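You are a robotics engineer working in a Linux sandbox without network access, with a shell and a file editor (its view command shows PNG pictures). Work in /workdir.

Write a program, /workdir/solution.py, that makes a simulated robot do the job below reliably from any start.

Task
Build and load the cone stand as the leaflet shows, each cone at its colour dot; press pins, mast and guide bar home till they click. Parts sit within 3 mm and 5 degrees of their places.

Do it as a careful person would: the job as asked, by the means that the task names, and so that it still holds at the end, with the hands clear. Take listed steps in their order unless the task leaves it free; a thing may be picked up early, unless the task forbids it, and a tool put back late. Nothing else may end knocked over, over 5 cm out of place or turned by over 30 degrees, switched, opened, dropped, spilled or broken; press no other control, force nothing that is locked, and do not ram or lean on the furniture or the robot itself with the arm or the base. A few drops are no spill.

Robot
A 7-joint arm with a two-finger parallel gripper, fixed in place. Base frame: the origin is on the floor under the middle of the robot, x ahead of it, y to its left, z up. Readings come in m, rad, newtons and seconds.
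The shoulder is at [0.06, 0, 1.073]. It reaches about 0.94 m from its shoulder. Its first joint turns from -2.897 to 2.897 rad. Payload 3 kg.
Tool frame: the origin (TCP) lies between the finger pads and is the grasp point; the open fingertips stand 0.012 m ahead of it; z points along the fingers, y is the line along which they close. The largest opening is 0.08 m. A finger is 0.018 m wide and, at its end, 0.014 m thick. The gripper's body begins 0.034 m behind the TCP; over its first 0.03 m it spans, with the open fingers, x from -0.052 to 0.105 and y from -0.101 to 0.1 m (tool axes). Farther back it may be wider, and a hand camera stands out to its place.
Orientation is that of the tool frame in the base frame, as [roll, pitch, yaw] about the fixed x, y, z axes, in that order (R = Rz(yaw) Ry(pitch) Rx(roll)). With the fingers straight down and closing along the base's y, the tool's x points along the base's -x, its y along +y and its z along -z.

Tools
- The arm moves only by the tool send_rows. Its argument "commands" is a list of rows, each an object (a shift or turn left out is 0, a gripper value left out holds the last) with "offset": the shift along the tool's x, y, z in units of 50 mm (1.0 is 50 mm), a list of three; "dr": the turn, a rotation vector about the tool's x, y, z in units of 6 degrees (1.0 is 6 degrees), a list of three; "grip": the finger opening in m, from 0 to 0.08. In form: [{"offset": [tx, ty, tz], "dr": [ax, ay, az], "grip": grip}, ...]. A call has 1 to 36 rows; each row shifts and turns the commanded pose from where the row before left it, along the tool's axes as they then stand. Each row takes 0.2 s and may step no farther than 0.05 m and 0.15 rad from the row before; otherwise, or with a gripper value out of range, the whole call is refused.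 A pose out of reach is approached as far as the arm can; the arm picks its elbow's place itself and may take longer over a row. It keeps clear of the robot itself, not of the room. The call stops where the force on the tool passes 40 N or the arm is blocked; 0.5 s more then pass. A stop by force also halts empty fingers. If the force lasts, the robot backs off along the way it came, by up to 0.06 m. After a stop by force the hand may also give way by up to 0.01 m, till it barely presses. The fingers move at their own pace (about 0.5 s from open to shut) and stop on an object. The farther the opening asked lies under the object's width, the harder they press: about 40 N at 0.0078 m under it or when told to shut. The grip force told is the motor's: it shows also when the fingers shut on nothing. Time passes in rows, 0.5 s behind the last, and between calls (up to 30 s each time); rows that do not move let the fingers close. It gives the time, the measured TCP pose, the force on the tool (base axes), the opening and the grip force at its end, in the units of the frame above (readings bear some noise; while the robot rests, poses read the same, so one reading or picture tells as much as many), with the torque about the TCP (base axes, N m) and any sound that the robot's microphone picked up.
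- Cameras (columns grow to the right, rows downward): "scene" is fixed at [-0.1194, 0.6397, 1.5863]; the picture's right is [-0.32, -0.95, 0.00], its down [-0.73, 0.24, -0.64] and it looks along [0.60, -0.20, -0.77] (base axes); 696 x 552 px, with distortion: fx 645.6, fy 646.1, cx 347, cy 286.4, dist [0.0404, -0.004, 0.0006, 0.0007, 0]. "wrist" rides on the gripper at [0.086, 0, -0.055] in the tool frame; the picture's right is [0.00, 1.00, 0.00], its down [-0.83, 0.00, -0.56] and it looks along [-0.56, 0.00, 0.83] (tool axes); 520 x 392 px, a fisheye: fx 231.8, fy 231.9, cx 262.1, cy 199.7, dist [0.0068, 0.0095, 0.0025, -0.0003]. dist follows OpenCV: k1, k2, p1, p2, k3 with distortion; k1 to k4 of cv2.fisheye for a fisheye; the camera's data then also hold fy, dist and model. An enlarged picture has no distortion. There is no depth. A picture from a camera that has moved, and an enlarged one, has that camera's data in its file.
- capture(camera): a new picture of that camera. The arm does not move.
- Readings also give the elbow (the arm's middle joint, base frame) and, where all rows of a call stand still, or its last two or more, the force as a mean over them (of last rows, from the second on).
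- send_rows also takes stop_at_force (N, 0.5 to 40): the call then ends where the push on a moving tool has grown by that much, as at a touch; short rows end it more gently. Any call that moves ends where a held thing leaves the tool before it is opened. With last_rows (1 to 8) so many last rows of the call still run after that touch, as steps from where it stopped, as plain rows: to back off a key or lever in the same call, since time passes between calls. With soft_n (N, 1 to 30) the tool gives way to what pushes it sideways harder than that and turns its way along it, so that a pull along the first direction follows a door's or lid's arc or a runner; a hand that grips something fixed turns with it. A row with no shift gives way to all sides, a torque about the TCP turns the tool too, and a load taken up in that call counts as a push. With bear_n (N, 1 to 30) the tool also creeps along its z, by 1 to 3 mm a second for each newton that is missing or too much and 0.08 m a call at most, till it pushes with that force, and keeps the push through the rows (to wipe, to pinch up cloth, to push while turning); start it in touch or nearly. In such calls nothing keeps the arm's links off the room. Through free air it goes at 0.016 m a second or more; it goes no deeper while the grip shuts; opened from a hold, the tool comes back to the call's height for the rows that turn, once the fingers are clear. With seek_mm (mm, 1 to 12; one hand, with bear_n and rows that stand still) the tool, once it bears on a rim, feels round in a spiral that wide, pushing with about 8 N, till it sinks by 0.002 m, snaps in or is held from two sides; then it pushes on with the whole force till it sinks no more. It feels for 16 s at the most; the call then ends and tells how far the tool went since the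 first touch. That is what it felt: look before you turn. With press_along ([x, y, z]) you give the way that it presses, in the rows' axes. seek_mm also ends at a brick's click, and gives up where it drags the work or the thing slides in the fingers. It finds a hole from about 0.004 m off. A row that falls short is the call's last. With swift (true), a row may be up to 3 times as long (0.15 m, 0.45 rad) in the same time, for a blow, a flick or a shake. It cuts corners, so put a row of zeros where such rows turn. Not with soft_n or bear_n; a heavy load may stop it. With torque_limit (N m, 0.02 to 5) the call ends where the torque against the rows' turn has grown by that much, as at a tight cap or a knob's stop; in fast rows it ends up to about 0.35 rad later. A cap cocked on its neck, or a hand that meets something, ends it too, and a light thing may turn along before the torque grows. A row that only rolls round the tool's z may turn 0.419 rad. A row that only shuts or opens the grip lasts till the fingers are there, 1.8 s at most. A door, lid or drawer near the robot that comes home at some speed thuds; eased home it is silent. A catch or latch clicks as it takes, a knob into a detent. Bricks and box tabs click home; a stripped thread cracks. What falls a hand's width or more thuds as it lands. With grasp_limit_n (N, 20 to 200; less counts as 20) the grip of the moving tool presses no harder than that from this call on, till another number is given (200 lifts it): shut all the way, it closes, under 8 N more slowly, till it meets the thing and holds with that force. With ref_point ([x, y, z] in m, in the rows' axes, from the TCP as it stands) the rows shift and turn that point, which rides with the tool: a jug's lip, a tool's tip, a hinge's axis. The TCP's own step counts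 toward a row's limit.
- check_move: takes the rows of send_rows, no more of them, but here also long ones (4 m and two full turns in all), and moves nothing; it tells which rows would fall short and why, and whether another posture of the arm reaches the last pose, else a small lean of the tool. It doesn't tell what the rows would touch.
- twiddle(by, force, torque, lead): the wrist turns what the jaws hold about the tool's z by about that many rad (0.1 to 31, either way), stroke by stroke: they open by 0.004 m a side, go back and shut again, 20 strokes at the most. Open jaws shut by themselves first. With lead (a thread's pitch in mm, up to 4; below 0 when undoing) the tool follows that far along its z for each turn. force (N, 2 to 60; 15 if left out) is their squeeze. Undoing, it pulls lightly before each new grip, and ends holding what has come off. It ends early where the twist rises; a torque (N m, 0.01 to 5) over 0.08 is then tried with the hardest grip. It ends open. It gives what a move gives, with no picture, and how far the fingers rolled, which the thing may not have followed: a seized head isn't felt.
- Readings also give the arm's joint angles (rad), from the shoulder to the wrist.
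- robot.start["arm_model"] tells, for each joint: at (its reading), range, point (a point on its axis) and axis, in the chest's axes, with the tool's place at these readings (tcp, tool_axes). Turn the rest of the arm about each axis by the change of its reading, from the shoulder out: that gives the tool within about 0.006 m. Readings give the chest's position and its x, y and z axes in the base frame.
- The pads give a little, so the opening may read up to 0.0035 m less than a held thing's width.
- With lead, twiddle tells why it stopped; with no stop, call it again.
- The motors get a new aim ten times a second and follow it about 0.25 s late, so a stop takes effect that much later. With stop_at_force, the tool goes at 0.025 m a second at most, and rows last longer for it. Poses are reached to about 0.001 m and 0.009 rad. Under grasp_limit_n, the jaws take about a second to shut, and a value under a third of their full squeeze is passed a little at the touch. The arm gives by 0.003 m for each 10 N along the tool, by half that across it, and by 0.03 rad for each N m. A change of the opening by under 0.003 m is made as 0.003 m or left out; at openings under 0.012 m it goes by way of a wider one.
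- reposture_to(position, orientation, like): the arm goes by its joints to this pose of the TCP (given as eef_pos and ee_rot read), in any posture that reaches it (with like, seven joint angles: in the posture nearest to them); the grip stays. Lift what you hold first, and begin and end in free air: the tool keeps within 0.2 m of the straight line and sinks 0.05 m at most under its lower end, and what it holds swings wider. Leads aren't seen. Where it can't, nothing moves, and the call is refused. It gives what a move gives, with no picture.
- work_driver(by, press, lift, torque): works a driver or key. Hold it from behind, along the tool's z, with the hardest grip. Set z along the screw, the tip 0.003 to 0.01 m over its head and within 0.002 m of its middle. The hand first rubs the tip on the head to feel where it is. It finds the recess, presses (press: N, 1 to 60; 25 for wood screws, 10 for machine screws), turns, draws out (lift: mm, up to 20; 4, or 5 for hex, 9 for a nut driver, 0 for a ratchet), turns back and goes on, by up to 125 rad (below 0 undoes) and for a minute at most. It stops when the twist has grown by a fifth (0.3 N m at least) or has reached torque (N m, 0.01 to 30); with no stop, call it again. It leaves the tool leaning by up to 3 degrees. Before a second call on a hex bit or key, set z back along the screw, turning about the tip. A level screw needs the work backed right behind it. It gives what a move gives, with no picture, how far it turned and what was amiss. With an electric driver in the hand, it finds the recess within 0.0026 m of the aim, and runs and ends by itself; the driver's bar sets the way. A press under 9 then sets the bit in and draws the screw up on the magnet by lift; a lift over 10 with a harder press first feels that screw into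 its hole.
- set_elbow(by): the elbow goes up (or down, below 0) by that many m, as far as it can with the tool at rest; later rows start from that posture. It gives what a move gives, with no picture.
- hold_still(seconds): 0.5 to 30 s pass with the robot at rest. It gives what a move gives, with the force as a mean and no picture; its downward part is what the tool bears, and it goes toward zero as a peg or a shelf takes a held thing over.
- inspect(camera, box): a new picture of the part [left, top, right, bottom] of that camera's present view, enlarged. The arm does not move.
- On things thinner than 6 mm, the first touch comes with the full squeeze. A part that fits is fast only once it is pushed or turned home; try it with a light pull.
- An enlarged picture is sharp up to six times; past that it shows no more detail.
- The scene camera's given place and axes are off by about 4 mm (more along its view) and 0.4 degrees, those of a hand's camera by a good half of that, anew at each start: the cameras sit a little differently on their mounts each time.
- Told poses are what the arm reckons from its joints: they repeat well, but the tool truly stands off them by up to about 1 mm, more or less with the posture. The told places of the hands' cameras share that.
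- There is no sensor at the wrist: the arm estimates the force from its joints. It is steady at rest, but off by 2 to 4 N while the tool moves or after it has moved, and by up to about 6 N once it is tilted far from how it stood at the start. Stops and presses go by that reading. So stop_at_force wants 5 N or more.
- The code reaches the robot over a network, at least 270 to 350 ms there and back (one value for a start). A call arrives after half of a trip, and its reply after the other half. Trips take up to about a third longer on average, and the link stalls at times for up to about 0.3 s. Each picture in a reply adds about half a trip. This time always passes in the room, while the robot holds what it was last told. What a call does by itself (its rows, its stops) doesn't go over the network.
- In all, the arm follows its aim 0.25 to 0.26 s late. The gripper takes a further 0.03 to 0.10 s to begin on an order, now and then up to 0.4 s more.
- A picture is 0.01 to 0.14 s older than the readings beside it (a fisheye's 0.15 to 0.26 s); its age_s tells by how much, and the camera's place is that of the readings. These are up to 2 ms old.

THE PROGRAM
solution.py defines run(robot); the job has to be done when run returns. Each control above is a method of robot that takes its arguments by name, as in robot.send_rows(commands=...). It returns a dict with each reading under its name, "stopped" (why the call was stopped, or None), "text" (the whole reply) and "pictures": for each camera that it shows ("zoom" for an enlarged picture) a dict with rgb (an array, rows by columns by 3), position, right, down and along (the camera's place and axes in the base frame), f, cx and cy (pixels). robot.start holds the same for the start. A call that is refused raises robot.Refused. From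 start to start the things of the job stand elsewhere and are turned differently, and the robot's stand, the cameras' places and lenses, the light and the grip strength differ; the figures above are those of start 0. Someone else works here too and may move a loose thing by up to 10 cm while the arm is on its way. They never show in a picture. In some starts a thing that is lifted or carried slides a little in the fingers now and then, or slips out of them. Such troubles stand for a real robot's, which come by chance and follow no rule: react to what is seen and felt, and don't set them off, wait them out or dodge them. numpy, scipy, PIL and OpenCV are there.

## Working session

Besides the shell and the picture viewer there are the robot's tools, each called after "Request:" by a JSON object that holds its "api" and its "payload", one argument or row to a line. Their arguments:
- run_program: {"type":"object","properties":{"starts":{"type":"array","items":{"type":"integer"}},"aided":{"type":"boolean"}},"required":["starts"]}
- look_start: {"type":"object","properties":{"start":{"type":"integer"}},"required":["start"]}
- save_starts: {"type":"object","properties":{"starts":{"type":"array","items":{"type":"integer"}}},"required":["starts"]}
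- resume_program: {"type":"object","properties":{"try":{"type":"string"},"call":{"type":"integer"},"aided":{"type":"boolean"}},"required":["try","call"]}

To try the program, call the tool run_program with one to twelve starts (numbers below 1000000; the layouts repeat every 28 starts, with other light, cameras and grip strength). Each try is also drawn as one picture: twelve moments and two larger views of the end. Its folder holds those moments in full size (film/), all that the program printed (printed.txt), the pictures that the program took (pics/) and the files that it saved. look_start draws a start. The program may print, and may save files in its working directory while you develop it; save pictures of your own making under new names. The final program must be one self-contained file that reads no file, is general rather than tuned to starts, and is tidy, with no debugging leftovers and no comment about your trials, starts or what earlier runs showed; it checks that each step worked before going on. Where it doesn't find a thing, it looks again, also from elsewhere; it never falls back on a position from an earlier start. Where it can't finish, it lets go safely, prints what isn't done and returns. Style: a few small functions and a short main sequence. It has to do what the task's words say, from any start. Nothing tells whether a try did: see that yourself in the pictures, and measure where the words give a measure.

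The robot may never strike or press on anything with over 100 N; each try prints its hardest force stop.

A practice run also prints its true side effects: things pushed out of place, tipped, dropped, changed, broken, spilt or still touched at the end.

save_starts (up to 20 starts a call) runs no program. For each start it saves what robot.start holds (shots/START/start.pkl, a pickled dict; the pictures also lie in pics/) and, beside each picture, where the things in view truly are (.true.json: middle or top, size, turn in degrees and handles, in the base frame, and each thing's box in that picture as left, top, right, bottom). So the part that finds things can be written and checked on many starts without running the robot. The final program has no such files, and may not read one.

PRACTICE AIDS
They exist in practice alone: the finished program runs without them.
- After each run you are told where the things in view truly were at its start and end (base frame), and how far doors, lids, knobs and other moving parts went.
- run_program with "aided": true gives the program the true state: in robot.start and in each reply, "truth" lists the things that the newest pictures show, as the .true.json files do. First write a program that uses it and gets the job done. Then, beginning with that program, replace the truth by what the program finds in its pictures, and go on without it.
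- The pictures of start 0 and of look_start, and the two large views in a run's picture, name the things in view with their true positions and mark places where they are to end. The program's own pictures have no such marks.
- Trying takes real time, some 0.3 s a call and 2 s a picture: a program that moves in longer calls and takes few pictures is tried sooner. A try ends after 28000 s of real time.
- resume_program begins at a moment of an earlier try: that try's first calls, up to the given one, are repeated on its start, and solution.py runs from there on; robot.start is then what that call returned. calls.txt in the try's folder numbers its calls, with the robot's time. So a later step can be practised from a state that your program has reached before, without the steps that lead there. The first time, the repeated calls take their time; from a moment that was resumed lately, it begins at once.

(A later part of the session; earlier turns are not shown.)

```bash
cd /workdir && cat src/10_head.py src/20_shapes.py src/25_kit.py src/30_camera.py src/40_fit.py
```

```text
"""Build and load the overlock cone stand: pins, felt pads, holders, cones, mast, guide bar.

Parts are found with the wrist camera by fitting their outlines, measured again in the hand,
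set down by feel and checked by sight.  Lengths are in metres and angles in radians.
"""
import itertools
from collections import namedtuple
from contextlib import suppress
from dataclasses import dataclass

import cv2
import numpy as np
from scipy import ndimage
from scipy.optimize import least_squares
from scipy.spatial import cKDTree
from scipy.spatial.transform import Rotation

MM = 0.001
DEG = np.pi / 180
X, Y, Z = np.eye(3)


class Trouble(Exception):
    """A step did not work."""


# ---------------------------------------------------------------- geometry

def unit(v):
    return v / np.maximum(np.linalg.norm(v, axis=-1, keepdims=True), 1e-12)


def turn(vector):
    return cv2.Rodrigues(np.asarray(vector, float))[0]


def angle(a, b):
    return np.arccos(np.clip(unit(a) @ unit(b), -1, 1))


def swing(a, b):
    """The shortest rotation that takes direction a to direction b."""
    return turn(unit(np.cross(a, b)) * angle(a, b))


def heading(axis):
    """Axes with this z and a level y."""
    return turn(Z * np.arctan2(axis[1], axis[0])) @ turn(Y * angle(axis, Z))


def grid(*ranges):
    return np.array(list(itertools.product(*ranges)), float)


class Pose:
    """A place p and axes R; pose @ pose chains them and pose(points) maps points."""

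    def __init__(self, p, R=np.eye(3)):
        self.p, self.R = np.array(p, float), np.array(R, float)

    def __matmul__(self, other):
        return Pose(self(other.p), self.R @ other.R)

    def __call__(self, points):
        return np.asarray(points) @ self.R.T + self.p

    @property
    def inv(self):
        return Pose(-self.p @ self.R, self.R.T)

    @property
    def axis(self):
        return self.R[:, 2]

    def shifted(self, by):
        return Pose(self.p + by, self.R)

    def nudged(self, step):
        """Shifted by step[:3] and turned by step[3:], in its own axes."""
        return self @ Pose(step[:3], turn(step[3:]))


# ---------------------------------------------------------------- shapes

Shape = namedtuple("Shape", "skin bulk at along face_a face_b convex sharp")
ROUND = np.array([(np.cos(a), np.sin(a)) for a in np.arange(48) * 7.5 * DEG])


def oblong(width, depth, chamfer=0):
    x, y = width / 2, depth / 2
    half = np.array([(x, y - chamfer), (x - chamfer, y), (chamfer - x, y), (-x, y - chamfer)])
    return np.r_[half, -half][::1 if chamfer else 2]


def dotted(start, end, pitch):
    count = max(int(np.ceil(np.linalg.norm(end - start, axis=-1).max() / pitch)), 1)
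    return np.linspace(start, end, 2 * count + 1)[1::2]


def solid(section, profile, pose=Pose((0, 0, 0)), pitch=2 * MM):
    """Points on the skin and the edges of a cross-section swept along a profile of (scale, height) in mm.

    The profile runs up the outside.  Its first and last entries only tell how the faces go on.
    """
    rings = np.array([np.c_[section * s, np.full(len(section), z)] for s, z in profile]) * MM
    after = np.roll(rings, -1, 1)
    faces = unit(np.cross(after[:-1] - rings[1:], after[1:] - rings[:-1]))
    found = []

    def add(start, end, a, b, convex):
        found.extend((at, unit(end - start), a, b, convex, a @ b < 0.8) for at in dotted(start, end, pitch))

    for i, j in itertools.product(range(1, len(rings) - 1), range(len(section))):
        below, above = faces[i - 1, j], faces[i, j]
        add(rings[i, j], after[i, j], below, above, (rings[i + 1, j] - rings[i, j]) @ below < 0)
        if i < len(rings) - 2 and profile[i + 1][1] > profile[i][1]:
            add(rings[i, j], rings[i + 1, j], faces[i, j - 1], above, True)
    loops = dotted(rings, after, pitch).swapaxes(0, 1)
    skin = np.concatenate([dotted(a, b, pitch).reshape(-1, 3) for a, b in zip(loops, loops[1:])])
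    skin = skin[np.unique(np.round(2 * skin / pitch), axis=0, return_index=True)[1]]
    at, along, a, b, convex, sharp = map(np.array, zip(*found))
    return Shape(pose(skin), [], pose(at), along @ pose.R.T, a @ pose.R.T, b @ pose.R.T, convex, sharp)


def joined(*solids, bulk=()):
    """One shape of several.  `bulk` lists boxes inside it, as ranges in mm, that hide the edges behind them."""
    return Shape(*map(np.concatenate, zip(*solids)))._replace(bulk=[np.transpose(box) * MM for box in bulk])


def edges_of(shape, chosen):
    return Shape(shape.skin, shape.bulk, *(column[chosen] for column in shape[2:]))


def block(x, y, z, pitch=4):
    """Points on the faces of a box that spans the given ranges in mm."""
    points = grid(*(np.linspace(a, b, int(np.ceil((b - a) / pitch)) + 1) for a, b in (x, y, z)))
    return points[(points == points.min(0)).any(1) | (points == points.max(0)).any(1)] * MM


# ---------------------------------------------------------------- the kit

# The base's frame has its origin in the middle of its top, x along the row of holes and y toward the mast.
# A part's own frame has its origin under its foot and z along its axis.
BOARD, TABLE, TABLE_EDGE = -22 * MM, -32 * MM, -195 * MM
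HOLES = grid([-117, -39, 39, 117], [0], [0]) * MM
DOTS = HOLES - 34.5 * MM * Y
SOCKET = np.array([0, 58, 0]) * MM
RACK = grid([-135, -85, -35, 15], [-101], [-21.5]) * MM
PEGS = grid([235, 327], [39, 129], [-15]) * MM
STAND = np.array([165, 129, -22]) * MM
FIXTURES = np.r_[block((-392, 392), (-152, 172), (-23, -22), 2), block((-156, 156), (-41, 41), (-1, 0), 2),
                 block((-20, 20), (41, 74), (9, 10), 2), block((-152, 32), (-113, -89), (-11, -10), 2),
                 block((152, 178), (116, 142), (1, 2), 2), block((-113, -101), (122, 146), (-5, -4), 2),
                 block((41, 53), (122, 146), (-5, -4), 2),
                 *(peg + solid(ROUND, [(18, -2), (18, 0), (4, 0), (4, 8), (0, 8)]).skin for peg in PEGS)]

PIN_SHAPE = solid(ROUND, [(0, 0), (3, 0), (4, 1.5), (4, 82.5), (2.4, 85), (0, 85)])
PIN_ENDS = (solid(ROUND, [(0, 0), (3, 0), (4, 1.5), (4, 4), (4, 5)], pitch=MM),
            solid(ROUND, [(4, 80), (4, 81), (4, 82.5), (2.4, 85), (0, 85)], pitch=MM))
PAD_SHAPE, SQUASHED_PAD = (solid(ROUND * (1, squash), [(4.5, 1), (5.5, 0), (28, 0), (28, 8), (5.5, 8), (4.5, 7)])
                           for squash in (1, 0.94))
HOLDER_SHAPE = joined(solid(ROUND, [(4.4, 1), (4.4, 0), (18, 0), (18, 6), (12.5, 40), (12.4, 40.5)]),
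                      solid(ROUND, [(10.5, 39), (10.5, 40), (4.4, 40), (4.4, 39)]))
CONE_SHAPE = solid(ROUND, [(0, 0), (26.3, 0), (26.3, 6), (27.6, 16.8), (21.3, 91), (12.2, 101.5), (11.5, 110),
                           (8.4, 110), (8.4, 100)])
MAST_SHAPE = solid(oblong(12, 8, 1), [(0, 0), (0.8, 0), (1, 1), (1, 209), (0.8, 210), (0, 210)])
BAR_SHAPE = joined(solid(oblong(12, 9, 1.8), [(0, -130), (1, -130), (1, 130), (0, 130)],
                         Pose(Z * 20.8 * MM, np.c_[Y, Z, X]), 4 * MM),
                   solid(oblong(19.3, 15.4), [(0, 0), (1, 0), (1, 16.2), (0, 16.2)], pitch=MM),
                   *(solid(ROUND[::4], ROUND[np.arange(0, 56, 4) % 48] * 0.9 + (5, 0),
                           Pose(hole + Z * 30.2 * MM, np.c_[Z, X, Y])) for hole in HOLES),
                   bulk=[((-129, 129), (-5, 5), (17.3, 24.3)), ((-9.3, 9.3), (-7.3, 7.3), (0.4, 16))])

# Colours: log red over green, log blue over green and log brightness, each against the board's wood, and tolerances.
COLOURS = {"table": ((-0.21, 0.08, -0.2), (0.09, 0.12, 0.7)), "green": ((-1.0, -0.3, -1.2), (0.55, 0.3, 0.9)),
           "white": ((-0.11, 0.19, 0.2), (0.08, 0.09, 0.22)), "grey": ((-0.11, 0.25, -0.3), (0.08, 0.08, 0.25)),
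           "black": ((-0.03, 0.12, -1.8), (0.22, 0.22, 0.9)),
           "purple": ((0.65, 0.8, -0.85), (0.35, 0.38, 0.8)), "yellow": ((0.12, -0.95, -0.6), (0.2, 0.5, 0.8)),
           "teal": ((-0.87, 0.17, -0.75), (0.42, 0.2, 0.8)), "red": ((1.0, 0.14, -1.1), (0.45, 0.22, 0.8))}


@dataclass(eq=False)
class Kind:
    name: str
    shape: Shape
    length: float  # twice the height of its middle
    width: float
    opening: float  # of the fingers, to take it
    grips: list  # where it can be held, best first: how far over its foot, and from how many degrees round its axis
    seat: float  # how far over the base its foot ends
    entry: float = 70 * MM  # how far over the base its foot first meets what it goes onto or into
    slide: float = 0  # how far it may be left to slide down by itself
    sunk: float = 0  # how much of it is hidden where it stands
    squeezes: tuple = ()  # if it is soft, the openings that may hold it, to be tried in turn
    rolls: tuple = (0,)  # how far it lets the closing fingers rock it, in degrees
    topples: float = 90  # by how many degrees, when it falls over
    round: bool = True
    thin: bool = False
    clicks: bool = False
    reversible: bool = False
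    colour: str = None
    clear: float = 0.6  # how well its outline fits a close picture
    sure: float = 0.48  # a fit in pictures from farther off that leaves no doubt
    held: Shape = None  # its shape in the fingers, if they squash it

    @property
    def spins(self):
        """The turns round its axis that leave it as it was."""
        count = 24 if self.round else 2
        return [Pose((0, 0, 0), turn(Z * 2 * np.pi * i / count)) for i in range(count)]

    @property
    def long_way(self):
        return np.eye(3)[np.ptp(self.shape.skin, axis=0).argmax()]


ROCKING = (0, 10, -10, 20, -20)
PIN = Kind("pin", PIN_SHAPE, 0.085, 0.008, 0.024, [(0.075, 0), (0.045, 0), (0.012, 0)], -0.015, entry=0, sunk=0.018,
           thin=True, clicks=True, clear=0.7, sure=0.56)
PAD = Kind("felt pad", PAD_SHAPE, 0.008, 0.056, 0.08, [(0.009, 0)], 0, slide=0.045, reversible=True,
           squeezes=(0.052, 0.0515, 0.051, 0.05, 0.049), colour="grey", held=SQUASHED_PAD)
HOLDER = Kind("holder", HOLDER_SHAPE, 0.04, 0.033, 0.057, [(0.028, 0), (0.012, 0)], 0.008, slide=0.035, rolls=ROCKING,
              colour="black")
CONES = [Kind(colour + " cone", CONE_SHAPE, 0.11, 0.046, 0.07, [(0.083, 0), (0.055, 0)], 0.008, slide=0.003,
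              colour=colour) for colour in ("purple", "yellow", "teal", "red")]
MAST = Kind("mast", MAST_SHAPE, 0.21, 0.012, 0.03, grid((0.198, 0.15, 0.11, 0.06, 0.012), (0, 90)), -0.016,
            entry=0.01, sunk=0.036, round=False, thin=True, clicks=True, clear=0.48, sure=0.38)
BAR = Kind("guide bar", BAR_SHAPE, 0.0416, 0.015, 0.039, [(0.021, 0), (0.003, 90)], 0.178, entry=0.194, rolls=ROCKING,
           topples=100, round=False, thin=True, clicks=True, colour="white", clear=0.42, sure=0.5)


@dataclass(eq=False)
class Part:
    kind: Kind
    pose: Pose

    @property
    def middle(self):
        return self.pose(Z * self.kind.length / 2)

    @property
    def upright(self):
        return self.pose.axis[2] > 0.95

    @property
    def planted(self):
        return self.upright and self.kind.sunk > 0

    @property
    def lying(self):
        return abs(self.pose.axis[2]) < 0.7

    @property
    def flipped(self):
        return Part(self.kind, self.pose @ Pose(Z * self.kind.length, turn(X * np.pi)))

    @property
    def ends(self):
        """The part and, if either end may go first, the part turned over."""
        return [self, self.flipped][:1 + self.kind.reversible]

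    @property
    def skin(self):
        return self.pose(self.kind.shape.skin)

    @property
    def along(self):
        return self.pose.R @ self.kind.long_way

    @property
    def core(self):
        """Points on a line through the part, the long way."""
        return self.middle + np.outer(np.linspace(-0.45, 0.45, 31), self.along) * np.ptp(self.skin @ self.along)

    def moved(self, shift, spin):
        """The part shifted, and turned about its middle."""
        return Part(self.kind, Pose(self.middle + shift, turn(spin)) @ Pose(-self.middle) @ self.pose)

    def sits_at(self, target):
        """Only a cone has play to the side, so for the others a miss that way is mostly the camera's."""
        miss = (self.middle - target.middle) * (1 if self.kind in CONES else (0.5, 0.5, 1))
        return self.kind is target.kind and np.linalg.norm(miss) < 2.6 * MM and any(
            angle(end.pose.axis, target.pose.axis) < 4 * DEG for end in self.ends)


# ---------------------------------------------------------------- pictures

class View:
    """A picture and its camera, corrected by `mount` (a shift and a turn in the camera's axes)."""

    def __init__(self, data, mount=np.zeros(6)):
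        u, _, v = np.linalg.svd(np.stack([data["right"], data["down"], data["along"]], 1))
        self.told = Pose(data["position"], u @ v)
        self.pose = self.told.nudged(mount)
        self.f = np.array([data["f"], data.get("fy", data["f"])])
        self.centre = np.array([data["cx"], data["cy"]])
        self.model, self.dist = data.get("model"), data.get("dist")
        self.rgb, self.blurs = data["rgb"], {}
        self.hidden = np.zeros(self.rgb.shape[:2], np.uint8)
        if self.model == "fisheye":
            rows, columns = np.indices(self.hidden.shape)
            self.hidden[np.hypot(columns - data["cx"], rows - data["cy"]) > 1.08 * data["f"]] = 1

    def pixels(self, points):
        q = self.pose.inv(points)
        if self.model == "fisheye":
            r = np.maximum(np.hypot(q[..., 0], q[..., 1]), 1e-9)
            t = np.arctan2(r, q[..., 2])
            flat = q[..., :2] * (t * np.polyval([*self.dist[::-1], 1], t * t) / r)[..., None]
        else:
            flat = q[..., :2] / np.maximum(q[..., 2:], 1e-3)
            if self.model:
                flat = flat * (1 + self.dist[0] * (flat ** 2).sum(-1, keepdims=True))
        return flat * self.f + self.centre

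    def on_level(self, pixels, height):
        """The points at a height that the pixels show (not for the fisheye)."""
        flat = (pixels - self.centre) / self.f
        if self.model:
            flat = flat / (1 + self.dist[0] * (flat ** 2).sum(-1, keepdims=True))
        rays = np.c_[flat, np.ones(len(flat))] @ self.pose.R.T
        return self.pose.p + rays * (height - self.pose.p[2]) / np.minimum(rays[:, 2:], -1e-3)

    def hide(self, points):
        """Leave out what the hull of these points covers."""
        points = points[self.pose.inv(points)[:, 2] > 0.005]
        if len(points):
            hull = cv2.convexHull(np.clip(self.pixels(points), -30000, 30000).astype("i4"))
            cv2.fillConvexPoly(self.hidden, hull, 1)

    def shows(self, pixels):
        height, width = self.hidden.shape
        x, y = np.moveaxis(np.round(pixels).astype(int), -1, 0)
        inside = (x > 1) & (y > 1) & (x < width - 2) & (y < height - 2)
        return inside & (self.hidden[np.clip(y, 0, height - 1), np.clip(x, 0, width - 1)] == 0)

    def blurred(self, sigma):
        level = max(-1, round(2 * np.log2(sigma)))
        if level not in self.blurs:
            self.blurs[level] = cv2.GaussianBlur(self.rgb.astype("f4"), (0, 0), 2 ** (level / 2))
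        return self.blurs[level]


def sample(image, pixels):
    """The image's values at a table of pixels."""
    return cv2.remap(image, pixels.astype("f4"), None, cv2.INTER_LINEAR, borderMode=cv2.BORDER_REPLICATE)


# ---------------------------------------------------------------- fitting outlines to pictures

STEPS = np.arange(-12, 13)
CHANCE = 0.15  # how well an outline fits where there is no such thing


def outline(shape, pose, view):
    """The edge points that a camera sees, and their outward normals across the line of sight."""
    sight = pose.inv(view.pose.p) - shape.at
    a, b = (shape.face_a * sight).sum(1) > 0, (shape.face_b * sight).sum(1) > 0
    keep = np.flatnonzero(((a != b) & shape.convex) | (a & b & shape.sharp))
    for box in shape.bulk:
        walls = (box[:, None] - shape.at[keep]) / sight[keep]
        keep = keep[np.maximum(walls.min(0).max(1), 0) > walls.max(0).min(1)]
    keep = keep[view.shows(view.pixels(pose(shape.at[keep])))]
    normal = unit(np.cross(shape.along[keep], sight[keep]))
    normal *= np.where(((shape.face_a[keep] + shape.face_b[keep]) * normal).sum(1) < 0, -1, 1)[:, None]
    return pose(shape.at[keep]), normal @ pose.R.T


def edge_strength(view, points, normals, step):
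    """Edges met across each outline point: their offsets (in steps) and strengths (0 to 1)."""
    at = view.pixels(points)
    across = view.pixels(points + normals * step) - at
    image = view.blurred(0.6 * np.median(np.linalg.norm(across, axis=1)))
    line = at[:, None] + across[:, None] * np.arange(STEPS[0] - 2, STEPS[-1] + 3)[:, None]
    aside = across[:, None, ::-1] * (1.5, -1.5)
    left, right = sample(image, line + aside), sample(image, line - aside)
    seen = (left + right + sample(image, line)) / 3
    level = np.sqrt(np.median(seen.mean(2), axis=1)[:, None] / 128 + 0.1)
    change = np.linalg.norm(seen[:, 2:] - seen[:, :-2], axis=2) / level
    slant = np.linalg.norm(left - right, axis=2)[:, 1:-1] / level
    before, here, after = change[:, :-2], change[:, 1:-1], change[:, 2:]
    offset = STEPS + np.clip((after - before) / (2 * np.maximum(2 * here - before - after, 1e-6)), -0.5, 0.5)
    clear = np.maximum(here - slant[:, 1:-1], 0) ** 2
    return offset, clear / (clear + 12 ** 2) * (here >= before) * (here > after)


def best_step(slopes, offsets, strengths, so_far, wide):
    """The step of the pose that brings most outline points onto edges, and how well each then lies on one."""
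    table = np.pad(np.minimum(ndimage.gaussian_filter1d(strengths, 1, axis=1, mode="constant"), 0.4), ((0, 0), (1, 1)))

    def best(tries):
        index = np.clip(np.round(tries @ slopes.T) - STEPS[0] + 1, 0, len(STEPS) + 1).astype(int)
        return tries[(table[np.arange(len(table)), index].mean(1) - 0.002 * ((so_far + tries) ** 2).sum(1)).argmax()]

    def near(width):
        return strengths * np.exp(-0.5 * ((offsets - (slopes @ step)[:, None]) / width) ** 2)

    step, random = np.zeros(6), np.random.default_rng(0)
    for scale in np.array([1, 0.5, 0.25])[:3 * wide] * min(1, 9 / np.abs(slopes).sum(1).mean()):
        step = best(np.r_[[step], step + random.normal(size=(400, 6)) * scale])
    for way in np.linalg.eigh(slopes.T @ slopes)[1].T[::-1]:
        step = best(step + np.linspace(-8, 8, 17)[:, None] * way / max(np.abs(slopes @ way).max(), 5))
    for width in (2, 1.5, 1.5, 1, 1, 1):
        pull = near(width)
        weight = pull.sum(1) / (pull.sum(1) + 0.3) / (4 * width ** 2)
        aim = (pull * offsets).sum(1) / (pull.sum(1) + 1e-9)
        step = np.linalg.solve((slopes.T * weight) @ slopes + np.eye(6), slopes.T @ (weight * aim) - so_far)
    return step, near(2).max(1)


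def descend(shape, guess, views, frame, spread, finest):
    """Step from coarse edges to fine ones; the pose reached, and the share of the outline that lies on an edge."""
    local, total = frame.inv @ guess, np.zeros(6)
    sway = np.linalg.norm(np.cross(local(shape.at)[::7, None], np.diag(spread[3:])), axis=2).max()
    pitch = max(np.linalg.norm(spread[:3]) + sway, 4 * finest) / 6
    for stage, pitch in enumerate([pitch, *np.geomspace(pitch, finest, 2 + int(np.log2(max(pitch / finest, 1))))]):
        now, found = frame.nudged(total * spread), []
        for view in views:
            at, normal = outline(shape, now @ local, view)
            if len(at):
                slopes = np.c_[normal @ now.R, np.cross(at - now.p, normal) @ now.R] * spread / pitch
                found.append((slopes, *edge_strength(view, at, normal, pitch)))
        if sum(len(one[0]) for one in found) < 20:
            return guess, 0.0
        step, on_edge = best_step(*map(np.concatenate, zip(*found)), total, stage < 2)
        total = total + step
    return frame.nudged(total * spread) @ local, float(on_edge.sum() / (len(on_edge) + 30))


def fit(shape, guess, views, frame, shifts, turns, finest=0.15 * MM, tries=0):
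    """The pose that lays the outline on the pictures' edges, and how well it does.

    The guess may be off by about `shifts` (mm) along and `turns` (degrees) round the axes of `frame`.
    Further tries set out from near the guess and from near the best pose so far.
    """
    spread, random = np.r_[np.multiply(shifts, MM), np.multiply(turns, DEG)], np.random.default_rng(0)
    best = descend(shape, guess, views, frame, spread, finest)
    for number in range(tries):
        start = frame.nudged(random.normal(size=6) * spread * 0.7 * (number > 0)) @ frame.inv @ (guess, best[0])[number % 2]
        best = fittest([best, descend(shape, start, views, frame, 0.4 * spread, finest)])
    return best


def refit(part, views, shifts, turns, finest=0.15 * MM, tries=0):
    """The part where the pictures show it, and how well it fits.  It may be off across and up, in lean and in yaw."""
    kind, shape = part.kind, part.kind.shape
    frame = Pose(part.middle, turn(Z * np.arctan2(part.along[1], part.along[0])))
    if part.planted:
        frame.p, shape = part.pose(Z * kind.sunk / 2), edges_of(shape, shape.at[:, 2] > kind.sunk)
    turns = (turns[0] * (4 if kind is BAR else 1), turns[0], 0 if kind.round and part.upright else turns[1])
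    pose, quality = fit(shape, part.pose, views, frame, (shifts[0], *shifts), turns, finest, tries)
    return Part(kind, pose), quality


def fittest(fits):
    return max(fits, key=lambda one: one[1])


def shown(part, views):
    """How much of a part's outline is in sight.  A pose must not win by hiding much of it."""
    return 1 + sum(len(outline(part.kind.shape, part.pose, view)[0]) for view in views)


def likelier(fits, views):
    """The best of some fits of one part.  A long thin one fits as well when slid out of the pictures, so that counts."""
    sizes = np.array([shown(part, views) if part.kind.thin else 1 for part, _ in fits])
    return fits[np.argmax([quality - CHANCE for _, quality in fits] * np.minimum(1.1 * sizes / sizes.max(), 1))]


def end_for_end(part, views):
    """A pin has to go in by its blunt end, and only the outlines of its ends tell which that is."""
    def quality(pin):
        return sum(fit(end, pin.pose, views, pin.pose, (0.4, 0.4, 1), (0, 0, 0), 0.1 * MM, 3)[1] for end in PIN_ENDS)

    return part.flipped if part.kind is PIN and quality(part.flipped) > quality(part) + 0.03 else part
```

```bash
cd /workdir && cat src/50_arm.py src/60_base.py
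```

```text
# ---------------------------------------------------------------- the arm

LENS = Pose((0.086, 0, -0.055), np.c_[Y, turn(Y * -34.2 * DEG) @ -X, turn(Y * -34.2 * DEG) @ Z])
PALM = block((-21, 21), (-102, 102), (-100, -34), 6)
HAND = np.r_[PALM, block((-32, 32), (-102, 102), (-100, -60), 8), block((-52, -31), (-18, 18), (-85, -47), 6),
             block((75, 107), (-14, 14), (-80, -47), 6), block((30, 80), (-6, 6), (-100, -66), 6),
             block((-46, 46), (-65, 90), (-160, -100), 10), block((-48, 48), (-48, 48), (-270, -160), 12)]
FINGER = np.r_[block((-9.5, 9.5), (0, 14), (-8, 12), 4), block((-10.5, 10.5), (0, 26), (-36, -8), 4)]
BALL = unit(block((-1, 1), (-1, 1), (-1, 1), 0.3))


def fingers(opening):
    return [(FINGER + Y * opening / 2) * (1, side, 1) for side in (1, -1)]


def facing(yaw, tilt=0.0):
    """Tool axes with the fingers down, the camera looking toward `yaw` and the tips swung that way by `tilt`."""
    return turn(Z * yaw) @ turn(Y * (np.pi - tilt))


def yaw_of(R):
    return np.arctan2(-R[0, 1], R[1, 1])


def wrapped(a):
    return (a + np.pi) % (2 * np.pi) - np.pi


class Joints:
    """The arm's joints: they tell in advance which poses it reaches, and where its wrist then is."""

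    def __init__(self, start):
        model = start["arm_model"]
        chest = Pose(start["chest position"], np.transpose(start["chest axes"]))
        self.at, (self.low, self.high) = np.array(model["at"]), np.transpose(model["range"]) + [[0.1], [-0.1]]
        self.low[3] = 0.75  # the elbow keeps a little bend
        self.points, self.axes = chest(model["point"]), np.array(model["axis"]) @ chest.R.T
        self.tool = chest @ Pose(model["tcp"], np.transpose(model["tool_axes"]))

    def bearing(self, pose):
        return np.arctan2(*(pose.p - self.points[0])[1::-1])

    def twist(self, pose):
        """Roughly the last joint's angle at a pose."""
        middle = (self.low[6] + self.high[6]) / 2
        return middle + wrapped(self.bearing(pose) - yaw_of(pose.R) - middle)

    def forward(self, q):
        R, p, points, axes = np.tile(np.eye(3), (len(q), 1, 1)), np.zeros((len(q), 3)), [], []
        for j in range(7):
            axes.append(R @ self.axes[j])
            points.append(R @ self.points[j] + p)
            step = Rotation.from_rotvec(axes[j] * (q[:, j:j + 1] - self.at[j])).as_matrix()
            R, p = step @ R, np.einsum("nij,nj->ni", step, p - points[j]) + points[j]
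        return R @ self.tool.p + p, R @ self.tool.R, np.stack(points, 1), np.stack(axes, 1)

    def solve(self, poses, q=None):
        """For each pose: whether it is reached, the joint angles, and points on the wrist."""
        goal_p, goal_R = np.array([pose.p for pose in poses]), np.array([pose.R for pose in poses])
        if q is None:
            q = np.array([(self.bearing(pose), 0.3, 0, 1.8, 0, 1.0, self.twist(pose)) for pose in poses])
        for _ in range(20):
            p, R, points, axes = self.forward(q)
            miss = np.c_[goal_p - p, 0.3 * Rotation.from_matrix(goal_R @ R.swapaxes(1, 2)).as_rotvec()]
            J = np.concatenate([np.cross(axes, p[:, None] - points), 0.3 * axes], 2)
            step = (J @ np.linalg.solve(J.swapaxes(1, 2) @ J + 2e-4 * np.eye(6), miss[..., None]))[..., 0]
            q = np.clip(q + step / np.maximum(np.abs(step).max(1, keepdims=True) / 0.4, 1), self.low, self.high)
        wrist = [points[:, 5, None] + axes[:, 5, None] * side + 0.055 * BALL for side in (-0.06, 0, 0.06)]
        return np.linalg.norm(miss, axis=1) < 1.5 * MM, q, np.concatenate(wrist, 1)

    def allow(self, path):
        """Whether each pose of a path is reached, if need be from the posture at the pose before."""
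        reached, q, _ = self.solve(path)
        return reached.all() or (reached | self.solve(path, np.r_[q[:1], q[:-1]])[0]).all()

    def effort(self, q):
        """What speaks against postures: joints near their ends, a swung elbow, a straight or twisted wrist."""
        cramp = np.maximum(0.35 - np.minimum(q - self.low, self.high - q), 0).sum(1)
        wound = (q[:, 6] < self.low[6] + 0.25) | (q[:, 6] > self.high[6] - 0.25)
        return 2 * cramp + 2 * wound + q[:, 2] ** 2 + 2 * np.maximum(0.2 - q[:, 5], 0) + 0.05 * q[:, 6] ** 2

    def line(self, a, b, step=0.04):
        """Poses that ease from a to b in a straight line, turning the way that the last joint allows."""
        spin = wrapped(self.bearing(b) - self.bearing(a)) - self.twist(b) + self.twist(a)
        lean = Rotation.from_matrix(a.R.T @ turn(-Z * spin) @ b.R).as_rotvec()
        rows = max(np.linalg.norm(b.p - a.p), 0.3 * (abs(spin) + np.linalg.norm(lean))) / step
        pace = np.ones(max(int(np.ceil(rows)), 1) + (rows > 1.5))
        if len(pace) > 2:
            pace[[0, -1]] = 0.5
        return [Pose(a.p + (b.p - a.p) * t, turn(Z * spin * t) @ a.R @ turn(lean * t))
                for t in np.cumsum(pace) / pace.sum()]


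def as_rows(path):
    steps = [a.inv @ b for a, b in zip(path, path[1:])]
    return [{"offset": (s.p / 0.05).tolist(), "dr": (Rotation.from_matrix(s.R).as_rotvec() / (6 * DEG)).tolist()}
            for s in steps]


class Arm:
    """Moves the tool and takes pictures.  `pose` is where the tool was last sent, as the wrist camera tells it."""

    def __init__(self, robot):
        self.robot, self.reading, self.joints = robot, robot.start, Joints(robot.start)
        self.fisheye, self.mount = View(robot.start["pictures"]["wrist"]), np.zeros(6)
        self.offset, self.clicked = Pose((0, 0, 0)), False
        self.centre = np.zeros(3)  # where pictures show the middle between the fingers, in the tool's frame
        self.pose = self.measured

    @property
    def reckoned(self):
        return Pose(self.reading["eef_pos"], Rotation.from_euler("xyz", self.reading["ee_rot"]).as_matrix())

    @property
    def measured(self):
        return self.offset @ self.reckoned

    @property
    def opening(self):
        return self.reading["gripper_width"]

    def follow(self, path, grip=None, **options):
        """Run through the poses; False if something stopped the tool on the way."""
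        for first in range(0, len(path), 36):
            part = path[first:first + 36]
            rows = as_rows([self.pose, *part])
            if grip is not None:
                rows[0]["grip"] = float(grip)
            self.reading = self.robot.send_rows(commands=rows, **options)
            self.clicked |= "snap" in str(self.reading.get("heard"))
            if self.reading["stopped"] or any("out of reach" in key for key in self.reading):
                self.pose = self.measured
                return False
            self.pose = part[-1]
        return True

    def go(self, *stops, step=0.04, **options):
        """Move in straight lines from stop to stop, and come to rest at each."""
        legs = zip((self.pose, *stops), stops)
        return self.follow([pose for a, b in legs for pose in [*self.joints.line(a, b, step), b]], **options)

    def settle(self, pose, tip=(0, 0, 0)):
        """Go to a pose so that a point in the tool's frame comes over its place as exactly as can be."""
        self.go(pose)
        for tolerance in (0.35, 0.45, 0.55, 0.65, 0.75):
            miss = (pose(tip) - self.measured(tip)) * (1, 1, 0)
            if np.linalg.norm(miss) < tolerance * MM:
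                break
            self.pose = pose.shifted(-miss)
            self.go(pose)
        note("    settle", tolerance, miss * 1e3)

    def feel(self, way, reach):
        """Bear lightly on a rim and feel round for the hole."""
        self.follow([self.pose] * 2, bear_n=9, seek_mm=reach, press_along=(way @ self.pose.R).tolist())
        self.pose = self.measured

    @property
    def askew(self):
        """Whether the elbow has wandered to one side."""
        return abs(self.reading["joint angles"][2]) > 0.7

    def straighten(self):
        now, like = self.reading, self.joints.solve([self.pose])[1][0].tolist()
        with suppress(self.robot.Refused):
            self.reading = self.robot.reposture_to(position=now["eef_pos"], orientation=now["ee_rot"], like=like)
            self.pose = self.measured

    def grip(self, opening):
        if not self.follow([self.pose] * 4, grip=opening, grasp_limit_n=200):
            self.follow([self.pose] * 3, grip=opening)

    def holds(self, kind):
        """Whether the fingers press on something that wide.  On felt the force flickers, so it is read again."""
        for _ in range(2):
            if self.reading["gripper_force"] < 0.7:
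                self.reading = self.robot.hold_still(seconds=0.5)
        return self.opening > kind.width / 2 and self.reading["gripper_force"] >= 0.7

    def looks(self, part):
        """An enlarged picture of a part, and of a long part a second one of what lies near its foot."""
        skin = part.skin
        reach = np.linalg.norm(skin - part.pose.p, axis=1)
        return [self.look(points) for points in [skin, skin[reach < 0.055]][:1 + (reach.max() > 0.125)]]

    def look(self, points=None):
        """A wrist picture, enlarged round the points if some are given and in view."""
        low = high = [0, 0]
        if points is not None:
            self.fisheye.pose = (self.pose @ LENS).nudged(self.mount)
            pixels, size = self.fisheye.pixels(points), self.fisheye.hidden.shape[::-1]
            low, high = np.clip([pixels.min(0) - 12, pixels.max(0) + 12], 0, size).astype(int).tolist()
        if min(np.subtract(high, low)) < 10:
            view = View(self.robot.capture(camera="wrist")["pictures"]["wrist"], self.mount)
        else:
            view = View(self.robot.inspect(camera="wrist", box=low + high)["pictures"]["zoom"], self.mount)
        self.pose = view.told @ LENS.inv
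        self.offset = self.pose @ self.reckoned.inv
        for body in [PALM, *fingers(self.opening)]:
            view.hide(self.pose(body))
        return view


# ---------------------------------------------------------------- finding the base

MARKS = np.r_[HOLES, DOTS]
BASE_HEIGHT = 0.77  # roughly; the spacing of the marks tells it exactly


def spots(view, size):
    """Pixels of the round spots, about `size` pixels wide, that stand out from a plain ground."""
    ground = cv2.medianBlur(view.rgb, 2 * int(1.5 * size) + 1)
    depth = 1 - (view.blurred(0.7) / (ground + 1.0)).min(-1)
    labels, found = ndimage.label(depth > 0.22)[0], [np.zeros((0, 2))]
    for number, box in enumerate(ndimage.find_objects(labels), 1):
        spot = labels[box] == number
        if 0.1 < spot.sum() / size ** 2 < 3 and spot.mean() > 0.55:
            weight = np.clip(depth[box] / np.percentile(depth[box][spot], 40) - 0.2, 0, 0.6)
            y, x = ndimage.center_of_mass(weight * ndimage.binary_dilation(spot))
            found.append([(x + box[1].start, y + box[0].start)])
    return np.concatenate(found)


def find_marks(view, height):
    """The base's rough pose from one picture and the pixels of its marks (nan where not seen), or None."""
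    middle = view.on_level(np.array([view.rgb.shape[1::-1]]) / 2, height)
    pixels = spots(view, min(9 * MM * view.f[0] / view.pose.inv(middle)[0, 2], 40))
    places = view.on_level(pixels, height)
    colours = sample(view.blurred(0.7), pixels[None])[0].max(1) if len(pixels) else []
    best, most = None, 6
    for a, b in itertools.permutations(places, 2):
        scale = np.linalg.norm(b - a) / np.linalg.norm(HOLES[3] - HOLES[0])
        if abs(scale - 1) < 0.08:
            base = Pose((a + b) / 2, np.c_[unit(b - a), np.cross(Z, unit(b - a)), Z])
            local = base.inv(places) / scale
            base.p = view.pose.p + (base.p - view.pose.p) / scale
            misses, index = cKDTree(local).query(MARKS)
            seen, on_base = misses < 4 * MM, (np.abs(local[:, :2]) < (0.145, 0.038)).all(1).sum()
            worth = 1.5 * seen.sum() - 0.5 * on_base
            if worth >= most and colours[index[:4]].mean() < colours[index[4:]].mean():
                best, most = (base, np.where(seen[:, None], pixels[index], np.nan)), worth
    return best


def base_guesses(arm):
    """Rough poses of the base: from the scene camera, then from both cameras as the arm swings over the table."""
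    start, views = arm.pose, [View(arm.robot.start["pictures"]["scene"])]
    for bearing in (20, 50, 80, -10, -40, None):
        yield from (found[0] for found in (find_marks(view, BASE_HEIGHT) for view in views) if found)
        if bearing is not None:
            arm.go(Pose((0, 0, 0), turn(Z * bearing * DEG)) @ Pose(start.p + 0.05 * X, facing(0)))
            views = [View(arm.robot.capture(camera="scene")["pictures"]["scene"]),
                     arm.look(arm.pose(grid((-0.2, 0.05), (-0.2, 0.2), [0.25])))]


def measure_base(guess, sightings):
    """The base's pose and how the camera sits on its mount, from the marks seen from several sides."""
    def base_at(x):
        return guess.nudged(np.r_[x[6:9], 0, 0, x[9]])

    def misses(x):
        marks, errors = base_at(x)(MARKS), []
        for view, pixels in sightings:
            view.pose = view.told.nudged(x[:6])
            errors.append((view.pixels(marks) - pixels) / view.f * view.pose.inv(marks)[:, 2:])
        return np.r_[np.nan_to_num(np.ravel(errors)) / MM, x[:6] / 0.02]

    x = least_squares(misses, np.zeros(10), loss="soft_l1", f_scale=0.3, x_scale=MM).x
    return base_at(x), x[:6], np.percentile(np.abs(misses(x)), 90) * MM
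```

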